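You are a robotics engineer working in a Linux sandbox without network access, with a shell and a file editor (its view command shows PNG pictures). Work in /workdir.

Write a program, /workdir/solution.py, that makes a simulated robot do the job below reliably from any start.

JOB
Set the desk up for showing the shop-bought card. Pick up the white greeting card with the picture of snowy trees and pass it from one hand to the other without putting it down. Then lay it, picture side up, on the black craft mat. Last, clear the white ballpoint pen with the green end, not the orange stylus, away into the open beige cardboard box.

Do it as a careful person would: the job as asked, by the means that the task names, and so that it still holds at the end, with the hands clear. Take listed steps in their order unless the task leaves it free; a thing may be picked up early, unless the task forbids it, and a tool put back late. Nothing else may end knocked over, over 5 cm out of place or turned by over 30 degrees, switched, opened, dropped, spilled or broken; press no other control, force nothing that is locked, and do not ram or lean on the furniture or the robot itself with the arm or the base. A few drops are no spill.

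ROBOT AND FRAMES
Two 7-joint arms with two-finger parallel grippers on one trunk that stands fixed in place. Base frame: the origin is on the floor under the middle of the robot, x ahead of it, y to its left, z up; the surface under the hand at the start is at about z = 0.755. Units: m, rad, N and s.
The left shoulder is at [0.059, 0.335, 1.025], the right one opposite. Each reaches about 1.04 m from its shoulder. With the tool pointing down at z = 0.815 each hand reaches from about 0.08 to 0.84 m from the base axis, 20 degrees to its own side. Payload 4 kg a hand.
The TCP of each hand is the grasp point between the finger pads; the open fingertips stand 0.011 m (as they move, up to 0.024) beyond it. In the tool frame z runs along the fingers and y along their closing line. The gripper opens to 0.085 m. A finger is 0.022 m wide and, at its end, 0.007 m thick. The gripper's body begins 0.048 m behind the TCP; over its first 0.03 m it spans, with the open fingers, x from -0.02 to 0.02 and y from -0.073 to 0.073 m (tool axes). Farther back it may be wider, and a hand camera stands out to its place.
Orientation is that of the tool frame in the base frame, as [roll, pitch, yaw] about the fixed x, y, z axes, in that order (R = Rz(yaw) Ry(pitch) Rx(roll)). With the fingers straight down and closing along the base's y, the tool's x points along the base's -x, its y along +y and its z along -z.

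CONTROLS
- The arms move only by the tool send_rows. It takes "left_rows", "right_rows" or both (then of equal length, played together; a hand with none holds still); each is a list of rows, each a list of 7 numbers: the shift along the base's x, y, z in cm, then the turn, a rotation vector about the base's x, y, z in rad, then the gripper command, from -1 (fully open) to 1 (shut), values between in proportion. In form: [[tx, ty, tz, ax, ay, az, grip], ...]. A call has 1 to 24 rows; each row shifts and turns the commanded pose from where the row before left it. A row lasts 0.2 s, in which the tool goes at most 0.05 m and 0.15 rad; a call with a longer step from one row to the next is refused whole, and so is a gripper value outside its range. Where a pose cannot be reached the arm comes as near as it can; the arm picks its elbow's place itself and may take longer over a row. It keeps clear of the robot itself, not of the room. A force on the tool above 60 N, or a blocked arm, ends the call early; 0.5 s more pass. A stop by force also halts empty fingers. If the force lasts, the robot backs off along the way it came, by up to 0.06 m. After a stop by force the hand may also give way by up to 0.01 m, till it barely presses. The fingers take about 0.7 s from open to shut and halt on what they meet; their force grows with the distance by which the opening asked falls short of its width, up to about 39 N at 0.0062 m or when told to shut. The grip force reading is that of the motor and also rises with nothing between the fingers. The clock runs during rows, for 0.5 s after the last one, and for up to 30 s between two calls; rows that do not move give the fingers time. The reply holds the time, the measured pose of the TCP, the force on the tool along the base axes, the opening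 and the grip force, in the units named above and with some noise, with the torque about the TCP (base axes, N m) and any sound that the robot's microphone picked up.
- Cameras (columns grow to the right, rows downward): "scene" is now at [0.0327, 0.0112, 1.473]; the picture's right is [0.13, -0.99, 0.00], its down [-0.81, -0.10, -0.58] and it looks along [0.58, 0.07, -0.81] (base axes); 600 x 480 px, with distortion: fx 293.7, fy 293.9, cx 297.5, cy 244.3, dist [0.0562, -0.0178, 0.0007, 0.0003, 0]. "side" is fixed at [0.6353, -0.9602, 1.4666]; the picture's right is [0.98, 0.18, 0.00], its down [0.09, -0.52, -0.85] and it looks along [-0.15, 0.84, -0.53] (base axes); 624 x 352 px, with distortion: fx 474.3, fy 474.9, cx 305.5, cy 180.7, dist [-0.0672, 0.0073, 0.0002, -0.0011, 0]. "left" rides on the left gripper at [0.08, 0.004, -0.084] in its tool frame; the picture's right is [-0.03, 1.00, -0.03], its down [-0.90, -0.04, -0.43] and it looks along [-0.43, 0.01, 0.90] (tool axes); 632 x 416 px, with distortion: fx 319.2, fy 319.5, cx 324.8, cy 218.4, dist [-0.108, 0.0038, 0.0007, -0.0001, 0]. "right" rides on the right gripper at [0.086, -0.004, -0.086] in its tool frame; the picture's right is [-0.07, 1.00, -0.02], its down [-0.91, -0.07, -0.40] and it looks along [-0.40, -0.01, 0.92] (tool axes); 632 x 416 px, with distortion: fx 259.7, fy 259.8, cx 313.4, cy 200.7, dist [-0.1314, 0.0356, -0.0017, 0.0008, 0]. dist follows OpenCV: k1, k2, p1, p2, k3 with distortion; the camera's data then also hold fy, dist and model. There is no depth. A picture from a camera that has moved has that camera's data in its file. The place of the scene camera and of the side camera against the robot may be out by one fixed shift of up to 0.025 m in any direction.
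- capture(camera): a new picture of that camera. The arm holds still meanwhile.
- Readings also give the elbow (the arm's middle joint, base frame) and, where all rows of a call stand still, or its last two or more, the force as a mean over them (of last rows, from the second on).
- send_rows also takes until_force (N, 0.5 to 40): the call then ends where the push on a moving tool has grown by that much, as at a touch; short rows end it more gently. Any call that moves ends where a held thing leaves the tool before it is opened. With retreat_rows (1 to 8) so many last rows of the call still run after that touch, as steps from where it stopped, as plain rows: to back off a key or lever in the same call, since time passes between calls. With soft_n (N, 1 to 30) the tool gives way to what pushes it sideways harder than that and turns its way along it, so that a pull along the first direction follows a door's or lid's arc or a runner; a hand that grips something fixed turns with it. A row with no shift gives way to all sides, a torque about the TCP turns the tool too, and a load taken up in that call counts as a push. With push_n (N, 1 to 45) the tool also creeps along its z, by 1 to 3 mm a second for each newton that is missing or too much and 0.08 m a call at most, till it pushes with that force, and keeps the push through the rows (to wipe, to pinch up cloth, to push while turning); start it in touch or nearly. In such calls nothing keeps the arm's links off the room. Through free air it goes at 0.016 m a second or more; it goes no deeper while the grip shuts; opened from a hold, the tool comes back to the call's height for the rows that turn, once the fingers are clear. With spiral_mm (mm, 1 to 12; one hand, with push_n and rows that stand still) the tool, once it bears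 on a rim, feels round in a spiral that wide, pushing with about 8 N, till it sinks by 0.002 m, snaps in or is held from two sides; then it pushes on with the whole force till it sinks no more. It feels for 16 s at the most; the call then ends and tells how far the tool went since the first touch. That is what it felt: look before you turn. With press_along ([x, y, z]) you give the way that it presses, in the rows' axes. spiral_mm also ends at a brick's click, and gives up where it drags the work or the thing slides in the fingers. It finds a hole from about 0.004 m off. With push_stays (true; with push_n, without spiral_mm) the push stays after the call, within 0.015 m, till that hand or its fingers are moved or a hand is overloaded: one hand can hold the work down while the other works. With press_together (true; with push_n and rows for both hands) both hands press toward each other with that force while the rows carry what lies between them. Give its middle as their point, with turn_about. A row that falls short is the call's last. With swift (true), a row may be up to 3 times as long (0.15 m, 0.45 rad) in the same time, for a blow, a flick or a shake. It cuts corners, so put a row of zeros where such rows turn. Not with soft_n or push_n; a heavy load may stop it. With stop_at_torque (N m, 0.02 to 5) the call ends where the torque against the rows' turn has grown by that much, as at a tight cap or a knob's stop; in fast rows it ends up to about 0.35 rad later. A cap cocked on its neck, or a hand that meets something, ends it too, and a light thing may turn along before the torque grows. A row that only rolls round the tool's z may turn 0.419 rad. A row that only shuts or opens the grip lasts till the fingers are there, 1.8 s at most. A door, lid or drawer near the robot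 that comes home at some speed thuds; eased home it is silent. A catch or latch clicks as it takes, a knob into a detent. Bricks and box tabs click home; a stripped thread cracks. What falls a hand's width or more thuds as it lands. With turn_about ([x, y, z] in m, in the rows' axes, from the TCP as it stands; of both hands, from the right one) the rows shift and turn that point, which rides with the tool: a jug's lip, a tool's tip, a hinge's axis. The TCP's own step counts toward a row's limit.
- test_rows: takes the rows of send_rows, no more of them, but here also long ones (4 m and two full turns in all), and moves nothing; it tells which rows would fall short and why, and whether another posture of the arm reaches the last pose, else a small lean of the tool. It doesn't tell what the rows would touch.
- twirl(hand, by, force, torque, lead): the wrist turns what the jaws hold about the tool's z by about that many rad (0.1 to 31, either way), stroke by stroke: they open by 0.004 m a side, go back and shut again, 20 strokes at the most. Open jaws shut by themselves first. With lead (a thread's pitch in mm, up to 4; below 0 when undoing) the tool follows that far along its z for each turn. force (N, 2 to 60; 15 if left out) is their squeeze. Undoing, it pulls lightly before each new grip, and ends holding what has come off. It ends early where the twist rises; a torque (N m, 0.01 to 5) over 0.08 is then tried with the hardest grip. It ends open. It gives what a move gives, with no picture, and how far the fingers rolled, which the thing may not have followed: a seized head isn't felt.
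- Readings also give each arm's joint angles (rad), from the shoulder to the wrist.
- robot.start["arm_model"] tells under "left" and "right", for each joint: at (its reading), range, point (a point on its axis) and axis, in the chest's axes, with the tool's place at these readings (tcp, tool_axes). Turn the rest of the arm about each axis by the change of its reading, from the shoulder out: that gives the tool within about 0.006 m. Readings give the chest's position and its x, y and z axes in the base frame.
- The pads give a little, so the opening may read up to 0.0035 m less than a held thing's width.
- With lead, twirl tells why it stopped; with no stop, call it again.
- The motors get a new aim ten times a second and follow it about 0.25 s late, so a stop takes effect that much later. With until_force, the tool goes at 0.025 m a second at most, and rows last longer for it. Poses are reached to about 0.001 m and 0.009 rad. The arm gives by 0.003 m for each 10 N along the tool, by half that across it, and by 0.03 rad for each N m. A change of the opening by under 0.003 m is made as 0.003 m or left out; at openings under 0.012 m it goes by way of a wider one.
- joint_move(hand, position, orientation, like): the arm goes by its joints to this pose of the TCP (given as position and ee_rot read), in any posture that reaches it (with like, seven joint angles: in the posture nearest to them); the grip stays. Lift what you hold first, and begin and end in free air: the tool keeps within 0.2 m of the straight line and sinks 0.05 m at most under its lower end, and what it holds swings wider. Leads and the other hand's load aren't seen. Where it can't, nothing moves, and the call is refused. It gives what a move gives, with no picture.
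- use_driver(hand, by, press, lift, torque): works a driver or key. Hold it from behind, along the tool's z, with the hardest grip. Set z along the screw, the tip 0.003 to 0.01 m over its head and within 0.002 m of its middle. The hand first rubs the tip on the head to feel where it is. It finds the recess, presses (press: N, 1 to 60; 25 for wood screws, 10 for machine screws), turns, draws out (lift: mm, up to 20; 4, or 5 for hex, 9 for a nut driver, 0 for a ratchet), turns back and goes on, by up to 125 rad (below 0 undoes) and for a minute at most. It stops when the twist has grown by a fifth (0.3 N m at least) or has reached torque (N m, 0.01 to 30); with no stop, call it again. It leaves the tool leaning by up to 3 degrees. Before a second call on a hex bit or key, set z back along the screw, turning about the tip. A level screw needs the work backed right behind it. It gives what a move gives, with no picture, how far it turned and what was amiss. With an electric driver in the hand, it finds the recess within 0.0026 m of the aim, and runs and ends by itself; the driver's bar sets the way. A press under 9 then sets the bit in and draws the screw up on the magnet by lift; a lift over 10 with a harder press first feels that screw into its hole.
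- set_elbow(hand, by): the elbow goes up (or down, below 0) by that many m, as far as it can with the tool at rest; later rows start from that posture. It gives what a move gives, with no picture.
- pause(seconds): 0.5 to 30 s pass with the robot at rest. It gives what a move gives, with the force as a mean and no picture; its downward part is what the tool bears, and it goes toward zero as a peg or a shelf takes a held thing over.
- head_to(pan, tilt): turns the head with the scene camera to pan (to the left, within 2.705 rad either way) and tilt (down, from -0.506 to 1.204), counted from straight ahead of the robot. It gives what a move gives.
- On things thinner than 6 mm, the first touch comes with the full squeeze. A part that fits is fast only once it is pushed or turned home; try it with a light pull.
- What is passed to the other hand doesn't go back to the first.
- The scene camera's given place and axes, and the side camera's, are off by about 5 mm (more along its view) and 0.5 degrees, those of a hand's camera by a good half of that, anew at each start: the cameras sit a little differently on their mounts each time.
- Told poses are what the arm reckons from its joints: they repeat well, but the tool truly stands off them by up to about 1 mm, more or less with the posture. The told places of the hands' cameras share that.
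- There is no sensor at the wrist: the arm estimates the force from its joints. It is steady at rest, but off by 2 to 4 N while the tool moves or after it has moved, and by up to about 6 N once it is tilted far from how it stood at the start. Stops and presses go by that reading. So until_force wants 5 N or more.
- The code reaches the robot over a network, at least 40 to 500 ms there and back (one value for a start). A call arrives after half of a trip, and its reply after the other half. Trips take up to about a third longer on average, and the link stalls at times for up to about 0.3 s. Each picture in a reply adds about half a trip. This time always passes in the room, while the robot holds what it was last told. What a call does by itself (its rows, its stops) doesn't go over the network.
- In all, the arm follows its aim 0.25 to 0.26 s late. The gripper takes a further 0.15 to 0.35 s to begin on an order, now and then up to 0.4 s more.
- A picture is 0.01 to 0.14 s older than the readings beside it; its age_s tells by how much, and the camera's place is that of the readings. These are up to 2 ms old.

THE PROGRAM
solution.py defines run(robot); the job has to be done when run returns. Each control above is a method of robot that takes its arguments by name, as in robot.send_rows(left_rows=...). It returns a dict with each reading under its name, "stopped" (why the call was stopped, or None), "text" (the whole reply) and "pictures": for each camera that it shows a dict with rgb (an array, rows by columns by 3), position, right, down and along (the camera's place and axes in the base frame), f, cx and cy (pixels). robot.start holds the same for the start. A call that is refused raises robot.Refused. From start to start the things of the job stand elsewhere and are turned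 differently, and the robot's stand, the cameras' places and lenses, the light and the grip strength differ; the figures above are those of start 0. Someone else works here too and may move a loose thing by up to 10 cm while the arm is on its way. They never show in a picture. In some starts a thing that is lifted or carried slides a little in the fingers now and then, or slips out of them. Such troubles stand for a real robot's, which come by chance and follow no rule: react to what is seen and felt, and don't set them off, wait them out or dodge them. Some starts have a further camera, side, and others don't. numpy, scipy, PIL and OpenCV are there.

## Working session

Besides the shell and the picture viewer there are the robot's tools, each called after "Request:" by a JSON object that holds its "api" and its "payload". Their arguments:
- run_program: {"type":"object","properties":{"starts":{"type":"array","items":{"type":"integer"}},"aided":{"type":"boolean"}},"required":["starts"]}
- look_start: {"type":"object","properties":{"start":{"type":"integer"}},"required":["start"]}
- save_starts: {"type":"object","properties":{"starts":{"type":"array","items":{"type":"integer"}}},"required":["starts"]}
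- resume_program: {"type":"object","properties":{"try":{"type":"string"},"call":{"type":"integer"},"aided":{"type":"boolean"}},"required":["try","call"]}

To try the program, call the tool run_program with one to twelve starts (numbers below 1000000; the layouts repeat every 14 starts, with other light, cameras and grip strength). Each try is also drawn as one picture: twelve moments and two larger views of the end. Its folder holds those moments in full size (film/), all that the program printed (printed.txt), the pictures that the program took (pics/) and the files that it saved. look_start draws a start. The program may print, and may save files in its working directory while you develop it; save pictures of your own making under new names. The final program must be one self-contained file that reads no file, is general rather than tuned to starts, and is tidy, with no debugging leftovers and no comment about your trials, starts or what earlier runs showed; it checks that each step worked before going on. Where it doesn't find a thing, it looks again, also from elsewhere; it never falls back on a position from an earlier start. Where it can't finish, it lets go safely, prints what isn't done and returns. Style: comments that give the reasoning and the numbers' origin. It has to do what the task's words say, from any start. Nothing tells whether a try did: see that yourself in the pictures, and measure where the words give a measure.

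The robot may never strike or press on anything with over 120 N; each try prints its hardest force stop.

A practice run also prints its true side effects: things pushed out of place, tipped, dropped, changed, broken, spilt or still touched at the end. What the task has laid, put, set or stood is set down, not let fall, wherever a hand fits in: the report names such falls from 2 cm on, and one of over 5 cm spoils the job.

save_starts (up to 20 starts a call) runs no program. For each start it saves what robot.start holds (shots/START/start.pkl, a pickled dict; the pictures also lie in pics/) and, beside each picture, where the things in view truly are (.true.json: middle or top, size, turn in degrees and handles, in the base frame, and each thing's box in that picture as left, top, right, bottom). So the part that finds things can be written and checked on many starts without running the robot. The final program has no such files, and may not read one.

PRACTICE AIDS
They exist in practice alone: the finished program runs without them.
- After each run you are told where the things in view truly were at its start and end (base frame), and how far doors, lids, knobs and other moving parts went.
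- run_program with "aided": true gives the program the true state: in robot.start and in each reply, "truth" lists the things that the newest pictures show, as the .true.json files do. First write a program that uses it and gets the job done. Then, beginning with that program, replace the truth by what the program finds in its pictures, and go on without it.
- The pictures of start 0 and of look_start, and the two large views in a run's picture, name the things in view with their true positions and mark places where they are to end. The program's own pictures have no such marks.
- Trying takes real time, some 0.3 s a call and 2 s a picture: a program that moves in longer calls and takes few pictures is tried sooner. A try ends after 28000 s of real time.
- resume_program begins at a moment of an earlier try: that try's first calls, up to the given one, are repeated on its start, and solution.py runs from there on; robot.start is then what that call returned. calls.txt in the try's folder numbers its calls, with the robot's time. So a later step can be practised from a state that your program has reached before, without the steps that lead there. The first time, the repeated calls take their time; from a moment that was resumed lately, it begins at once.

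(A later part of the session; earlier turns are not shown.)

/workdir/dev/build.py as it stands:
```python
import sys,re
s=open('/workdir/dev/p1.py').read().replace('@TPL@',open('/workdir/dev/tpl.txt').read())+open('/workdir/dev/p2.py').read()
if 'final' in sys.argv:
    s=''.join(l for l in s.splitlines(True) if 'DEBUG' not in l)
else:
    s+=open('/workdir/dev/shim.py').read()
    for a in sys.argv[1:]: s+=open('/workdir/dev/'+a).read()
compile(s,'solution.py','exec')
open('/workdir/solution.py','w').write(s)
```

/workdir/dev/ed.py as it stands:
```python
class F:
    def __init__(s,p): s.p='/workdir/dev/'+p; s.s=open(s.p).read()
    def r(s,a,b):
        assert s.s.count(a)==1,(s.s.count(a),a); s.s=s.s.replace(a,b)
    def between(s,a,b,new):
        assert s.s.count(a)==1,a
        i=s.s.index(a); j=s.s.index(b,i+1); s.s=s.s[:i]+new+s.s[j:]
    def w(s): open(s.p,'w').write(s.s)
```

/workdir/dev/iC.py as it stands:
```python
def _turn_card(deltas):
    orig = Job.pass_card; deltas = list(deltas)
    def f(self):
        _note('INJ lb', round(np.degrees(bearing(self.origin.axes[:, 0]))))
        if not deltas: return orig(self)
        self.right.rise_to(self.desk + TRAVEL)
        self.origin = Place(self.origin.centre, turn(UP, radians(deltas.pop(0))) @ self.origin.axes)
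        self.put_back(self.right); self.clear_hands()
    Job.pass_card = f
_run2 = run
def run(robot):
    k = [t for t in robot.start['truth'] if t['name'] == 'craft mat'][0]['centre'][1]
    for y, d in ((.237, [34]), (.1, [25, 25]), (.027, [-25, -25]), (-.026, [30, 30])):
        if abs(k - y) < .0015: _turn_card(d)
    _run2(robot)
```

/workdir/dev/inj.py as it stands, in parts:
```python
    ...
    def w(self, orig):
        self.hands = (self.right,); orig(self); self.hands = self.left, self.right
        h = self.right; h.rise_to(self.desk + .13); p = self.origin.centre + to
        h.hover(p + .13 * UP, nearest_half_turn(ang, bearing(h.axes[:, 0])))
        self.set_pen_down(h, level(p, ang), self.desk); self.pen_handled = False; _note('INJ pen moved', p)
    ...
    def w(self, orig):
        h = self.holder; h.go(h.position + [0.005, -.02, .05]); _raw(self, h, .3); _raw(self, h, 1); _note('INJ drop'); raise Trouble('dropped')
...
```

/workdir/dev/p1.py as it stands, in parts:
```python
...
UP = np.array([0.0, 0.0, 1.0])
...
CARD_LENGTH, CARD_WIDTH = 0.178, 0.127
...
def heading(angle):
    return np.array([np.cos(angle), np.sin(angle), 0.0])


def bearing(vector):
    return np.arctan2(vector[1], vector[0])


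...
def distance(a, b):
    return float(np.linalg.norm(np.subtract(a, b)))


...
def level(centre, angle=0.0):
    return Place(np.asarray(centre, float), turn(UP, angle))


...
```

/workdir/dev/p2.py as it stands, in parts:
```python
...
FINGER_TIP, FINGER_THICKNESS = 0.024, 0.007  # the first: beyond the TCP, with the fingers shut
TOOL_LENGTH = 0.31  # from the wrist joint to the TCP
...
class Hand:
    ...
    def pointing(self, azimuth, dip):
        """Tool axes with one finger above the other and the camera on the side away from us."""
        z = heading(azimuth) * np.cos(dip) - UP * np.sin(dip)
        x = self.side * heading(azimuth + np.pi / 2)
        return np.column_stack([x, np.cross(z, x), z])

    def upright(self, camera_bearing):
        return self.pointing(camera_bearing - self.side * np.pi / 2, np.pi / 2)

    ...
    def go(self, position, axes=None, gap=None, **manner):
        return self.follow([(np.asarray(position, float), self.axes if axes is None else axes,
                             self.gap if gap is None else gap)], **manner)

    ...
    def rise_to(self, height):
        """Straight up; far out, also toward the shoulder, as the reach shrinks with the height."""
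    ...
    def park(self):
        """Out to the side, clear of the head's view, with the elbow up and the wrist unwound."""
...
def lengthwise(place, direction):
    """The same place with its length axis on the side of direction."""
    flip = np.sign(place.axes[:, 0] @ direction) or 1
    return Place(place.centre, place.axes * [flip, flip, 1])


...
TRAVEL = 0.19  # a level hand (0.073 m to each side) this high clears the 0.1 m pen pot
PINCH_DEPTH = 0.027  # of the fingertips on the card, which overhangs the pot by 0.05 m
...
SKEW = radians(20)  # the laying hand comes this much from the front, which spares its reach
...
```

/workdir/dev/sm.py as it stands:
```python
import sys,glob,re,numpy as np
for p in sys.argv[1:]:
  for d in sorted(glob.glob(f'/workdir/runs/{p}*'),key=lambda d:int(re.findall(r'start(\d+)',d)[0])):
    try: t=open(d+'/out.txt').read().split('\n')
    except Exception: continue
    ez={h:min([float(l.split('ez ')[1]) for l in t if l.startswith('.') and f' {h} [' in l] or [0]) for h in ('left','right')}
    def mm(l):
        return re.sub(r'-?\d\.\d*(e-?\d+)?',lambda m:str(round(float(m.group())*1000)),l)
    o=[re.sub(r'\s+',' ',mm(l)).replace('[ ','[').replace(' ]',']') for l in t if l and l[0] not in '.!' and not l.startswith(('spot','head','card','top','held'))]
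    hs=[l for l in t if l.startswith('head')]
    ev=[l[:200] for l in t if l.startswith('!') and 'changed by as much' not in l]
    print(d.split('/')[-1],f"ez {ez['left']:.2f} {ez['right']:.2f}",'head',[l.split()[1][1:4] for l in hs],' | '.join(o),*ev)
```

```bash
cd /workdir/dev && for s in 6 7 12; do echo == $s; grep -E "^(\.|!|INJ)" ../runs/013_start$s/out.txt | grep -v "changed by" | grep -E "right \[|^!|INJ" | sed -E 's/ w [0-9.]+ / w /; s/send_rows right //; s/([0-9]\.[0-9]{2})[0-9]+/\1/g' | sed -n "$([ $s = 6 ] && echo 24,40 || ([ $s = 7 ] && echo 8,24 || echo 40,58))p"; done | cut -c1-170
```

```text
== 6
. 41 97.7 pick_card/do [0.58, -0.46, 0.94] w 0.04 F [0.6, 1.3, -0.9] q [-1.21, 1.27, -0.74, 1.44, -0.81, 1.26, 0.77] ez 1.15
. 42 99.8 lift_elbow/pick_card set_elbow right [0.58, -0.46, 0.94] w 0.04 F [0.9, 0.3, -2.2] q [-0.91, 1.11, -0.16, 1.46, -1.22, 1.61, 0.99] ez 1.20
. 43 101.5 pick_card/do [0.58, -0.46, 0.86] w 0.04 F [1.5, 0.0, -1.7] q [-0.91, 1.29, -0.15, 1.38, -1.19, 1.59, 1.08] ez 1.13
. 45 105.0 pick_card/do [0.62, -0.39, 0.86] w 0.04 F [0.9, 0.1, -1.7] q [-0.79, 1.28, -0.20, 1.45, -1.29, 1.48, 1.12] ez 1.14
. 47 108.0 grip/pick_card [0.62, -0.39, 0.86] w 0.00 F [0.8, 0.1, -1.7] q [-0.79, 1.28, -0.20, 1.45, -1.29, 1.48, 1.12] ez 1.14
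INJ lb 106
. 48 109.8 rise_to/do [0.62, -0.39, 0.94] w 0.00 F [1.8, -0.6, -2.5] q [-0.81, 1.10, -0.22, 1.53, -1.30, 1.48, 1.02] ez 1.21
. 49 112.0 put_back/do [0.67, -0.38, 0.94] w 0.00 F [0.5, -3.6, -1.3] q [-0.59, 1.50, -0.26, 0.42, -1.11, 2.01, 0.38] ez 1.05
. 50 116.2 put_back/do [0.67, -0.38, 0.86] w 0.00 F [0.6, -2.5, -1.4] q [-0.56, 1.72, -0.26, 0.16, -1.11, 2.05, 0.36] ez 0.96
. 51 117.8 grip/put_back [0.67, -0.38, 0.86] w 0.04 F [0.5, -2.4, -1.4] q [-0.56, 1.72, -0.26, 0.16, -1.11, 2.05, 0.36] ez 0.96
. 52 119.1 clear_hands/do pause right [0.67, -0.38, 0.86] w 0.04 F [0.5, -2.4, -1.3] q [-0.56, 1.72, -0.26, 0.16, -1.11, 2.05, 0.36] ez 0.96
. 53 120.1 grip/clear_hands [0.67, -0.38, 0.86] w 0.04 F [0.4, -2.4, -1.3] q [-0.56, 1.72, -0.26, 0.16, -1.11, 2.05, 0.36] ez 0.96
. 54 121.4 back_off/clear_hands [0.67, -0.39, 0.86] w 0.04 F [1.3, -2.2, -0.1] q [-0.57, 1.75, -0.56, 0.11, -0.82, 2.05, 0.32] ez 0.95
. 55 123.2 rise_to/withdraw [0.67, -0.39, 0.94] w 0.04 F [1.5, -2.5, -1.6] q [-0.63, 1.54, -0.57, 0.39, -0.82, 1.96, 0.32] ez 1.03
. 56 127.7 park/withdraw joint_move right [0.44, -0.53, 1.04] w 0.04 F [0.1, 0.6, -1.9] q [-0.68, 0.20, 0.17, 1.75, -0.60, 1.15, 0.05] ez 1.43
. 57 129.0 search/pick_card head_to right [0.44, -0.53, 1.04] w 0.04 F [-0.1, 0.7, -1.4] q [-0.68, 0.20, 0.17, 1.75, -0.60, 1.15, 0.05] ez 1.43
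. 59 135.6 look_at/measure_card [0.54, -0.21, 0.97] w 0.08 F [-0.7, 0.1, -0.4] q [0.03, 0.34, -0.06, 1.77, -0.32, 0.75, -0.67] ez 1.42
== 7
. 20 55.0 pick_card/do [0.54, -0.37, 0.86] w 0.04 F [-4.4, -4.2, -2.6] q [-0.85, 1.22, -0.09, 2.15, -1.72, 1.51, 1.81] ez 1.17
. 22 58.3 pick_card/do [0.60, -0.33, 0.86] w 0.04 F [-4.2, -5.2, -4.1] q [-0.70, 1.21, -0.19, 2.08, -1.92, 1.44, 1.78] ez 1.17
. 24 61.0 grip/pick_card [0.60, -0.33, 0.86] w 0.00 F [-4.2, -5.1, -3.9] q [-0.70, 1.21, -0.19, 2.08, -1.92, 1.44, 1.78] ez 1.17
INJ lb 51
. 25 62.7 rise_to/do [0.60, -0.33, 0.95] w 0.00 F [-4.4, -4.1, -5.3] q [-0.71, 0.98, -0.22, 2.17, -1.94, 1.39, 1.64] ez 1.25
. 26 64.4 put_back/do [0.58, -0.29, 0.95] w 0.00 F [-2.2, -3.0, -3.4] q [-0.58, 1.22, -0.62, 2.53, -2.71, 1.78, 2.32] ez 1.17
. 27 68.5 put_back/do [0.59, -0.29, 0.86] w 0.00 F [-3.1, -4.2, -2.4] q [-0.58, 1.48, -0.53, 2.41, -2.51, 1.84, 2.42] ez 1.06
. 28 69.8 grip/put_back [0.59, -0.29, 0.86] w 0.04 F [-3.1, -4.2, -2.3] q [-0.58, 1.48, -0.53, 2.41, -2.51, 1.84, 2.42] ez 1.06
. 29 71.0 clear_hands/do pause right [0.59, -0.29, 0.86] w 0.04 F [-3.0, -4.2, -2.3] q [-0.58, 1.48, -0.53, 2.41, -2.51, 1.84, 2.42] ez 1.06
. 30 71.9 grip/clear_hands [0.59, -0.29, 0.86] w 0.04 F [-3.0, -4.2, -2.3] q [-0.58, 1.48, -0.53, 2.41, -2.51, 1.84, 2.42] ez 1.06
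. 31 74.3 back_off/clear_hands [0.53, -0.30, 0.86] w 0.04 F [-4.1, -1.5, -3.6] q [-1.03, 1.91, -0.84, 2.52, -2.34, 1.48, 3.06] ez 0.88
. 32 75.2 rise_to/withdraw [0.53, -0.30, 0.86] w 0.04 F [-4.0, -2.2, -3.7] q [-1.03, 1.90, -0.84, 2.53, -2.35, 1.48, 3.05] ez 0.89
. 34 76.7 clear_hands/do pause right [0.53, -0.30, 0.86] w 0.04 F [-4.0, -2.2, -3.8] q [-1.03, 1.90, -0.84, 2.53, -2.35, 1.48, 3.05] ez 0.89
. 35 77.6 grip/clear_hands [0.53, -0.30, 0.86] w 0.04 F [-4.0, -2.2, -3.8] q [-1.03, 1.90, -0.84, 2.53, -2.35, 1.48, 3.05] ez 0.89
. 36 78.5 back_off/clear_hands [0.53, -0.30, 0.86] w 0.04 F [-2.7, -2.6, -3.3] q [-1.03, 1.90, -0.84, 2.53, -2.34, 1.48, 3.05] ez 0.89
. 37 79.4 rise_to/withdraw [0.53, -0.30, 0.86] w 0.04 F [-4.1, -4.1, -4.1] q [-1.04, 1.91, -0.85, 2.52, -2.34, 1.47, 3.06] ez 0.88
. 39 81.0 clear_hands/do pause right [0.53, -0.30, 0.86] w 0.04 F [-4.1, -4.1, -4.1] q [-1.04, 1.91, -0.84, 2.52, -2.34, 1.47, 3.06] ez 0.88
== 12
. 59 122.7 look_at/measure_card [0.64, -0.26, 1.06] w 0.08 F [-0.5, 0.9, 1.7] q [-0.00, 0.48, 0.04, 1.23, -0.31, 1.17, -0.66] ez 1.39
. 61 125.8 look_at/measure_card [0.58, -0.33, 0.94] w 0.08 F [1.5, 2.3, 1.9] q [-1.22, 0.97, -1.11, 2.02, -0.85, 0.25, 0.56] ez 1.26
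. 64 129.6 pick_card/do [0.55, -0.25, 0.94] w 0.04 F [1.8, 1.8, 0.9] q [-1.28, 2.09, -1.57, 2.39, -0.31, -0.55, 0.76] ez 0.82
. 65 134.2 lift_elbow/pick_card set_elbow right [0.55, -0.25, 0.94] w 0.04 F [1.3, 2.8, 0.1] q [-1.16, 1.51, -1.05, 2.40, 0.79, -0.76, -0.57] ez 1.05
. 66 135.6 pick_card/do [0.55, -0.25, 0.85] w 0.04 F [2.1, 2.8, 2.0] q [-1.20, 1.75, -0.92, 2.28, 1.01, -0.70, -0.53] ez 0.95
. 68 138.7 pick_card/do [0.62, -0.21, 0.85] w 0.04 F [1.1, 1.7, 0.9] q [-0.97, 1.74, -1.01, 2.14, 0.86, -0.76, -0.51] ez 0.95
. 70 141.1 grip/pick_card [0.61, -0.21, 0.85] w 0.00 F [0.6, 1.8, 0.2] q [-0.97, 1.74, -1.01, 2.15, 0.85, -0.78, -0.50] ez 0.95
INJ lb -19
. 71 142.7 rise_to/pass_card [0.61, -0.21, 0.94] w 0.00 F [1.0, 2.5, -0.2] q [-0.95, 1.52, -1.13, 2.25, 0.62, -0.80, -0.52] ez 1.04
. 72 146.0 pass_card/do [0.65, -0.04, 0.94] w 0.00 F [1.8, 3.3, -0.6] q [-0.23, 1.82, -2.00, 0.63, 0.49, 1.53, -0.03] ez 0.92
. 75 152.1 clear_hands/do pause right [0.65, -0.04, 0.94] w 0.00 F [2.5, 1.4, -0.9] q [-0.23, 1.82, -2.00, 0.63, 0.49, 1.53, -0.03] ez 0.92
INJ lb -19
. 77 157.9 pass_card/do [0.65, -0.04, 0.94] w 0.00 F [2.0, 2.1, -0.6] q [-0.24, 1.82, -2.0, 0.64, 0.49, 1.53, -0.03] ez 0.92
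. 80 163.9 clear_hands/do pause right [0.65, -0.04, 0.94] w 0.00 F [1.8, 2.2, -1.5] q [-0.24, 1.82, -1.99, 0.64, 0.49, 1.52, -0.03] ez 0.92
INJ lb -19
. 82 169.8 pass_card/do [0.65, -0.04, 0.94] w 0.00 F [2.9, 2.6, -0.5] q [-0.25, 1.83, -1.99, 0.67, 0.49, 1.51, -0.05] ez 0.92
. 85 174.6 clear_hands/do pause right [0.65, -0.04, 0.94] w 0.00 F [2.4, 1.5, -0.5] q [-0.25, 1.83, -1.99, 0.67, 0.49, 1.51, -0.05] ez 0.92
INJ lb -19
. 87 180.4 pass_card/do [0.65, -0.04, 0.94] w 0.00 F [2.4, 2.6, -1.1] q [-0.24, 1.82, -1.99, 0.64, 0.48, 1.52, -0.03] ez 0.92
```

```bash
cd /workdir/dev && cat > e9.py <<'E'
from ed import F
f=F('p2.py')
f.between('''        card = lengthwise(card, heading(radians(55)))''','''        # The level hand sees the card edge on''','''        card = lengthwise(card, heading(radians(95)))  # the pinch is at the end on the right
        # From the front right, clear of what stands further right, at about 40 degrees to the
        # card; but more from the side if the arm would have to fold up for that.
        for degrees in range(int(np.clip(np.degrees(bearing(card.axes[:, 0])) % 360 - 40, 35, 60)), 61):
            axes = hand.pointing(radians(degrees), 0)
            position = pinch_position(card, axes)
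            if hand.stretch(position, axes) > ARM_FOLDED:
                break
''')
f.r('''def at_height(point, height):''','''def pinch_position(card, axes):
    """Of the TCP of a level hand that takes the card off its support."""
    # Slanting fingers go toward the card's corner, where the round pot leaves more room.
    aside = np.clip(-0.036 * axes[:, 2] @ card.axes[:, 1], -0.03, 0.03)
    # Rather a little high, which lifts the card, than low, which would bend it over the rim.
    tip = card.centre + card.axes @ [PINCH_DEPTH - CARD_LENGTH / 2, aside, 0.0015]
    return tip - FINGER_TIP * axes[:, 2]


def at_height(point, height):''')
f.r('''ARM_LENGTH = 0.72  # from the shoulder to the wrist joint, with the elbow not quite straight
''','''# From the shoulder to the wrist joint, with the elbow not quite straight, and bent by 110 degrees.
ARM_LENGTH, ARM_FOLDED = 0.72, 0.43
''')
f.r('''    def reaches_down(self, point):
        return distance(point + TOOL_LENGTH * UP, self.shoulder) < ARM_LENGTH
''','''    def stretch(self, position, axes):
        return distance(position - TOOL_LENGTH * axes[:, 2], self.shoulder)

    def reaches_down(self, point):
        return self.stretch(point, self.upright(0)) < ARM_LENGTH
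''')
f.between('''        # Between the shoulders and toward the mat''','''        giver.go(*tool_pose''','''        # Both hands point inward alike, toward the mat's side, with the wrists at ease 0.52 m out.
        grip_angle = bearing(self.held.axes[2])
        inward = np.pi / 2 + (grip_angle - SKEW) / 2
        offered = level([0.52 + TOOL_LENGTH * np.cos(inward), 0.6 * self.spot.centre[1],
                         self.desk + TRAVEL], inward - grip_angle)
''')
f.r('''        hand.rise_to(self.desk + TRAVEL)
        hand.park()
''','''        with suppress(Trouble):  # from a joint's limit only the move by joints gets away
            hand.rise_to(self.desk + TRAVEL)
        hand.park()
''')
f.w()
f=F('iC.py'); f.r("((.237, [34]), (.1, [25, 25]), (.027, [-25, -25]), (-.026, [30, 30]))","((.237, [18]*4), (.1, [17]*6), (.027, [-14]*4), (-.026, [17]*6))"); f.w()
f=F('sm.py'); f.r("'head',[l.split()[1][1:4] for l in hs],","'head',min([l.split()[1][1:4] for l in hs],default=''),"); f.w()
E
python3 e9.py; python3 build.py inj.py iC.py
```

```text
(no output)
```

Request:
{"api": "run_program", "payload": {"starts": [9,12,7,6], "aided": true}}

```text
start 9: the program ran to its end; ended at 455 s after 194 calls; force stops 0; side effects: none; picture: runs/014_start9/film.png
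truly, at the start (base frame, m): craft mat middle [0.823, 0.237, 0.757], turned -83.0 degrees; ballpoint pen middle [0.618, 0.114, 0.76], turned 7.0 degrees; card box middle [0.422, 0.178, 0.786], turned -7.0 degrees; cover of the winter card middle [0.766, -0.074, 0.848], turned to -0.0 degrees (shut 0.0, open 170.0); pen pot middle [0.766, -0.074, 0.801], turned -73.0 degrees
truly, at the end (base frame, m): winter card middle [0.759, 0.205, 0.759], turned -83.0 degrees; craft mat middle [0.823, 0.237, 0.757], turned -83.0 degrees; ballpoint pen middle [0.426, 0.18, 0.764], turned -7.0 degrees; card box middle [0.422, 0.178, 0.786], turned -7.0 degrees; paper sheet middle [0.674, 0.476, 0.757], its own corners [[0.638, 0.599, 0.756], [0.547, 0.493, 0.756], [0.71, 0.352, 0.759], [0.802, 0.458, 0.759]], 100% lying open; paper sheet middle [0.677, 0.48, 0.758], its own corners [[0.638, 0.603, 0.756], [0.549, 0.495, 0.756], [0.715, 0.358, 0.759], [0.804, 0.465, 0.759]], 100% lying open
truly, parts that move: cover of the winter card turns from 0 (shut) to 170 (open) degrees: -0 at the start, -0 to -0 on the way, -0 at the end; press crank turns from 0 (shut) to 1800 (open) degrees: 0 at the start, 0 to 0 on the way, 0 at the end; press cover plate turns from 0 (shut) to 108 (open) degrees: 0 at the start, 0 to 0 on the way, 0 at the end; press bed slides from 0 (shut) to 250 (open) mm: 0 at the start, 0 to 0 on the way, 0 at the end; press roller turns from 0 (shut) to 360 (open) degrees: -0 at the start, -0 to -0 on the way, -0 at the end; roller bearings slides from 0 (shut) to 3 (open) mm: -0 at the start, -0 to -0 on the way, -0 at the end; pen button slides from 0 (shut) to 4 (open) mm: -0 at the start, -0 to -0 on the way, -0 at the end
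Setback: the right hand fell short of [ 0.709 -0.137  1.048].
Setback: the right hand fell short of [0.661 0.092 1.05 ].
The job is done.

start 12: the program ran to its end; ended at 409 s after 219 calls; force stops 0; side effects: none; picture: runs/014_start12/film.png
truly, at the start (base frame, m): winter card middle [0.702, -0.197, 0.852], turned -69.0 degrees; craft mat middle [0.803, 0.1, 0.755], turned -89.0 degrees; ballpoint pen middle [0.587, -0.003, 0.758], turned 1.0 degrees; card box middle [0.434, 0.066, 0.784], turned 152.0 degrees; cover of the winter card middle [0.702, -0.197, 0.852], turned to -0.0 degrees (shut 0.0, open 170.0); pen pot middle [0.699, -0.193, 0.802], turned -70.0 degrees; gift tag middle [0.783, -0.077, 0.762], turned -122.0 degrees
truly, at the end (base frame, m): craft mat middle [0.803, 0.1, 0.755], turned -89.0 degrees; ballpoint pen middle [0.439, 0.063, 0.762], turned -28.0 degrees; card box middle [0.434, 0.066, 0.784], turned 152.0 degrees; paper sheet middle [0.68, 0.357, 0.755], its own corners [[0.653, 0.483, 0.754], [0.554, 0.384, 0.754], [0.706, 0.231, 0.757], [0.805, 0.33, 0.757]], 100% lying open; paper sheet middle [0.677, 0.352, 0.755], its own corners [[0.653, 0.479, 0.753], [0.552, 0.382, 0.753], [0.701, 0.226, 0.756], [0.802, 0.322, 0.756]], 100% lying open
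truly, parts that move: cover of the winter card turns from 0 (shut) to 170 (open) degrees: -0 at the start, -0 to -0 on the way, -0 at the end; press crank turns from 0 (shut) to 1800 (open) degrees: 0 at the start, 0 to 0 on the way, 0 at the end; press cover plate turns from 0 (shut) to 108 (open) degrees: 0 at the start, 0 to 0 on the way, 0 at the end; press bed slides from 0 (shut) to 250 (open) mm: 0 at the start, 0 to 0 on the way, 0 at the end; press roller turns from 0 (shut) to 360 (open) degrees: -0 at the start, -0 to -0 on the way, -0 at the end; pen button slides from 0 (shut) to 4 (open) mm: -0 at the start, -0 to -0 on the way, -0 at the end
The job is done.

start 7: the program ran to its end; ended at 360 s after 171 calls; force stops 0; side effects: none; picture: runs/014_start7/film.png
truly, at the start (base frame, m): winter card middle [0.676, -0.275, 0.865], turned 51.0 degrees; craft mat middle [0.8, 0.027, 0.762], turned -94.0 degrees; ballpoint pen middle [0.576, -0.056, 0.765], turned -4.0 degrees; card box middle [0.447, 0.134, 0.792], turned -168.0 degrees; paper sheet middle [0.698, 0.289, 0.762], its own corners [[0.685, 0.417, 0.761], [0.576, 0.331, 0.761], [0.71, 0.161, 0.764], [0.82, 0.248, 0.764]], 100% lying open; paper sheet middle [0.701, 0.294, 0.763], its own corners [[0.686, 0.421, 0.761], [0.578, 0.332, 0.761], [0.716, 0.166, 0.764], [0.824, 0.255, 0.764]], 100% lying open
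truly, at the end (base frame, m): craft mat middle [0.8, 0.027, 0.762], turned -94.0 degrees; ballpoint pen middle [0.446, 0.129, 0.769], turned -168.0 degrees; card box middle [0.447, 0.134, 0.792], turned -168.0 degrees; press cover plate middle [0.757, -0.661, 0.803], turned to 0.0 degrees (shut 0.0, open 108.0); press bed middle [0.759, -0.66, 0.795], slid to 0.0 (shut 0.0, open 0.25); pen pot middle [0.678, -0.27, 0.813], turned -95.0 degrees; paper sheet middle [0.701, 0.294, 0.763], its own corners [[0.686, 0.421, 0.761], [0.578, 0.332, 0.761], [0.716, 0.166, 0.764], [0.824, 0.255, 0.764]], 100% lying open; paper sheet middle [0.698, 0.289, 0.762], its own corners [[0.685, 0.417, 0.761], [0.576, 0.331, 0.761], [0.71, 0.161, 0.764], [0.82, 0.248, 0.764]], 100% lying open
truly, parts that move: cover of the winter card turns from 0 (shut) to 170 (open) degrees: -0 at the start, -0 to -0 on the way, -0 at the end; press cover plate turns from 0 (shut) to 108 (open) degrees: 0 at the start, 0 to 0 on the way, 0 at the end; press bed slides from 0 (shut) to 250 (open) mm: 0 at the start, 0 to 0 on the way, 0 at the end; press crank turns from 0 (shut) to 1800 (open) degrees: 0 at the start, 0 to 0 on the way, 0 at the end; press roller turns from 0 (shut) to 360 (open) degrees: -0 at the start, -0 to -0 on the way, -0 at the end; pen button slides from 0 (shut) to 4 (open) mm: -0 at the start, -0 to -0 on the way, -0 at the end
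The job is done.

start 6: the program ran to its end; ended at 465 s after 218 calls; force stops 0; side effects: none; picture: runs/014_start6/film.png
truly, at the start (base frame, m): craft mat middle [0.763, -0.026, 0.758], turned -96.0 degrees; ballpoint pen middle [0.535, -0.099, 0.761], turned -6.0 degrees; card box middle [0.464, 0.362, 0.787], turned -178.0 degrees; paper sheet middle [0.672, 0.24, 0.758], its own corners [[0.665, 0.369, 0.757], [0.552, 0.287, 0.757], [0.679, 0.112, 0.76], [0.792, 0.194, 0.76]], 100% lying open; paper sheet middle [0.675, 0.245, 0.759], its own corners [[0.666, 0.373, 0.757], [0.554, 0.288, 0.757], [0.685, 0.116, 0.76], [0.796, 0.201, 0.76]], 100% lying open
truly, at the end (base frame, m): craft mat middle [0.763, -0.026, 0.758], turned -96.0 degrees; ballpoint pen middle [0.469, 0.364, 0.765], turned 1.0 degrees; card box middle [0.464, 0.362, 0.787], turned -178.0 degrees; pen pot middle [0.64, -0.308, 0.809], turned -90.0 degrees; press cover plate middle [0.69, -0.711, 0.799], turned to 0.0 degrees (shut 0.0, open 108.0); press bed middle [0.693, -0.711, 0.791], slid to 0.0 (shut 0.0, open 0.25)
truly, parts that move: cover of the winter card turns from 0 (shut) to 170 (open) degrees: -0 at the start, -0 to -0 on the way, -0 at the end; press cover plate turns from 0 (shut) to 108 (open) degrees: 0 at the start, 0 to 0 on the way, 0 at the end; press bed slides from 0 (shut) to 250 (open) mm: 0 at the start, 0 to 0 on the way, 0 at the end; press crank turns from 0 (shut) to 1800 (open) degrees: 0 at the start, 0 to 0 on the way, 0 at the end; roller bearings slides from 0 (shut) to 3 (open) mm: -0 at the start, -0 to -0 on the way, -0 at the end; press roller turns from 0 (shut) to 360 (open) degrees: -0 at the start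, -0 to -0 on the way, -0 at the end; pen button slides from 0 (shut) to 4 (open) mm: -0 at the start, -0 to -0 on the way, -0 at the end
The job is done.
```

```bash
cd /workdir/dev && python3 sm.py 014 | cut -c1-600
```

```text
014_start6 ez 1.19 1.02 head .74 INJ lb 77 | INJ lb 94 | INJ lb 111 | INJ lb 128 | INJ lb 144 | INJ lb 161 | INJ lb 178 | stayed [602 0 0] | laid [-1 -4 1] 1000 | pen [537 -104 762] [880] | pen [537 -103 762] [860] | box [467 365 817] 682 | stayed [536 -2 0] | slid 4 118 | box [469 365 817] 787 | pen in [473 362 766] [870, 870]
014_start7 ez 1.19 1.13 head .77 INJ lb 51 | INJ lb 36 | INJ lb 22 | INJ lb 8 | INJ lb 174 | stayed [623 0 0] | laid [-2 -6 1] 1000 | pen [574 -59 765] [880] | pen [575 -59 765] [830] | box [448 133 821] 552 | stayed [655 -2 0] | slid 0 98 | box [455 136 821] 668 | pen in [447 135 769] [870, 870]
014_start9 ez 1.16 0.97 head .81 INJ lb 107 | SETBACK the right hand fell short of [709 -137 1048] | INJ lb 125 | INJ lb 143 | INJ lb 160 | INJ lb 178 | SETBACK the right hand fell short of [661 92 1050] | stayed [556 0 0] | laid [-1 -7 2] 1000 | pen [619 110 760] [860] | pen [619 110 760] [800] | box [424 181 816] 673 | MOVED [372 -2 16] | box [423 179 816] 679 | stayed [382 -2 -2] | slid 2 130 | box [423 179 816] 751 | pen in [425 177 764] [900, 900]
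014_start12 ez 1.19 1.00 head .74 INJ lb 111 | INJ lb 128 | INJ lb 145 | INJ lb 162 | INJ lb 178 | INJ lb 15 | INJ lb 32 | stayed [629 0 0] | laid [-1 -4 3] 1000 | pen [589 -10 758] [870] | pen [589 -10 758] [830] | box [438 62 813] 651 | stayed [309 0 0] | slid 6 133 | box [436 64 813] 725 | pen in [437 57 762] [900, 900]
```

```bash
cd /workdir/dev && grep -B4 SETBACK ../runs/014_start9/out.txt | sed -E 's/ w [0-9.]+ / w /; s/send_rows //; s/([0-9]\.[0-9]{3})[0-9]+/\1/g' | cut -c1-190; grep -E "look_at/measure_card" ../runs/014_start9/out.txt | head -1 | cut -c1-190
```

```text
. 33 86.4 rise_to/withdraw right [0.757, -0.241, 0.946] w 0.04 F [-0.2, -2.7, 0.5] q [-0.384, 1.339, -0.162, 0.838, 1.78, -1.592, -2.546] ez 1.122
. 34 90.5 park/withdraw right [0.450, -0.528, 1.049] w 0.04 F [-1.0, 1.7, -0.7] q [-0.482, 0.209, 0.426, 1.768, 2.473, -1.183, -3.026] ez 1.436
. 35 91.8 search/pick_card head_to right [0.450, -0.528, 1.049] w 0.04 F [-0.8, 1.6, -0.5] q [-0.482, 0.209, 0.426, 1.768, 2.473, -1.183, -3.026] ez 1.436
. 37 98.7 look_at/measure_card right [0.592, -0.310, 1.048] w 0.066 F [-1.8, -2.5, 1.0] q [0.634, 1.075, 2.002, 1.595, 1.63, -2.011, -3.051] ez 1.219
SETBACK the right hand fell short of [ 0.709 -0.137  1.048]
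--
. 133 319.6 back_off/pass_card right [0.729, 0.021, 0.944] w 0.04 F [-1.6, -1.4, 0.4] q [-0.087, 1.48, -1.159, 1.801, -3.04, 1.351, 2.71] ez 1.069
. 134 322.7 lay_card/do left [0.625, 0.461, 0.944] w 0.04 F [-1.0, 1.2, -2.0] q [-0.721, 1.173, 0.089, 1.276, 1.742, -1.81, -2.22] ez 1.187
. 135 323.8 lift_elbow/lay_card set_elbow left [0.625, 0.461, 0.944] w 0.04 F [0.8, 1.0, -1.8] q [-0.719, 1.173, 0.089, 1.274, 1.742, -1.812, -2.222] ez 1.187
. 136 325.3 look_at/lay_card right [0.725, 0.025, 0.950] w 0.044 F [-0.8, -0.7, -0.2] q [-0.15, 1.653, -1.438, 1.819, -3.06, 1.288, 3.058] ez 0.996
SETBACK the right hand fell short of [0.661 0.092 1.05 ]
. 13 45.2 look_at/measure_card send_rows right [0.7103, -0.1377, 1.0462] w 0.0 0.0851 F [-1.9, -1.2, -0.2] q [0.215, 0.681, 0.059, 0.949, -0.274, 1.206, -0.904] ez 1.3511
```

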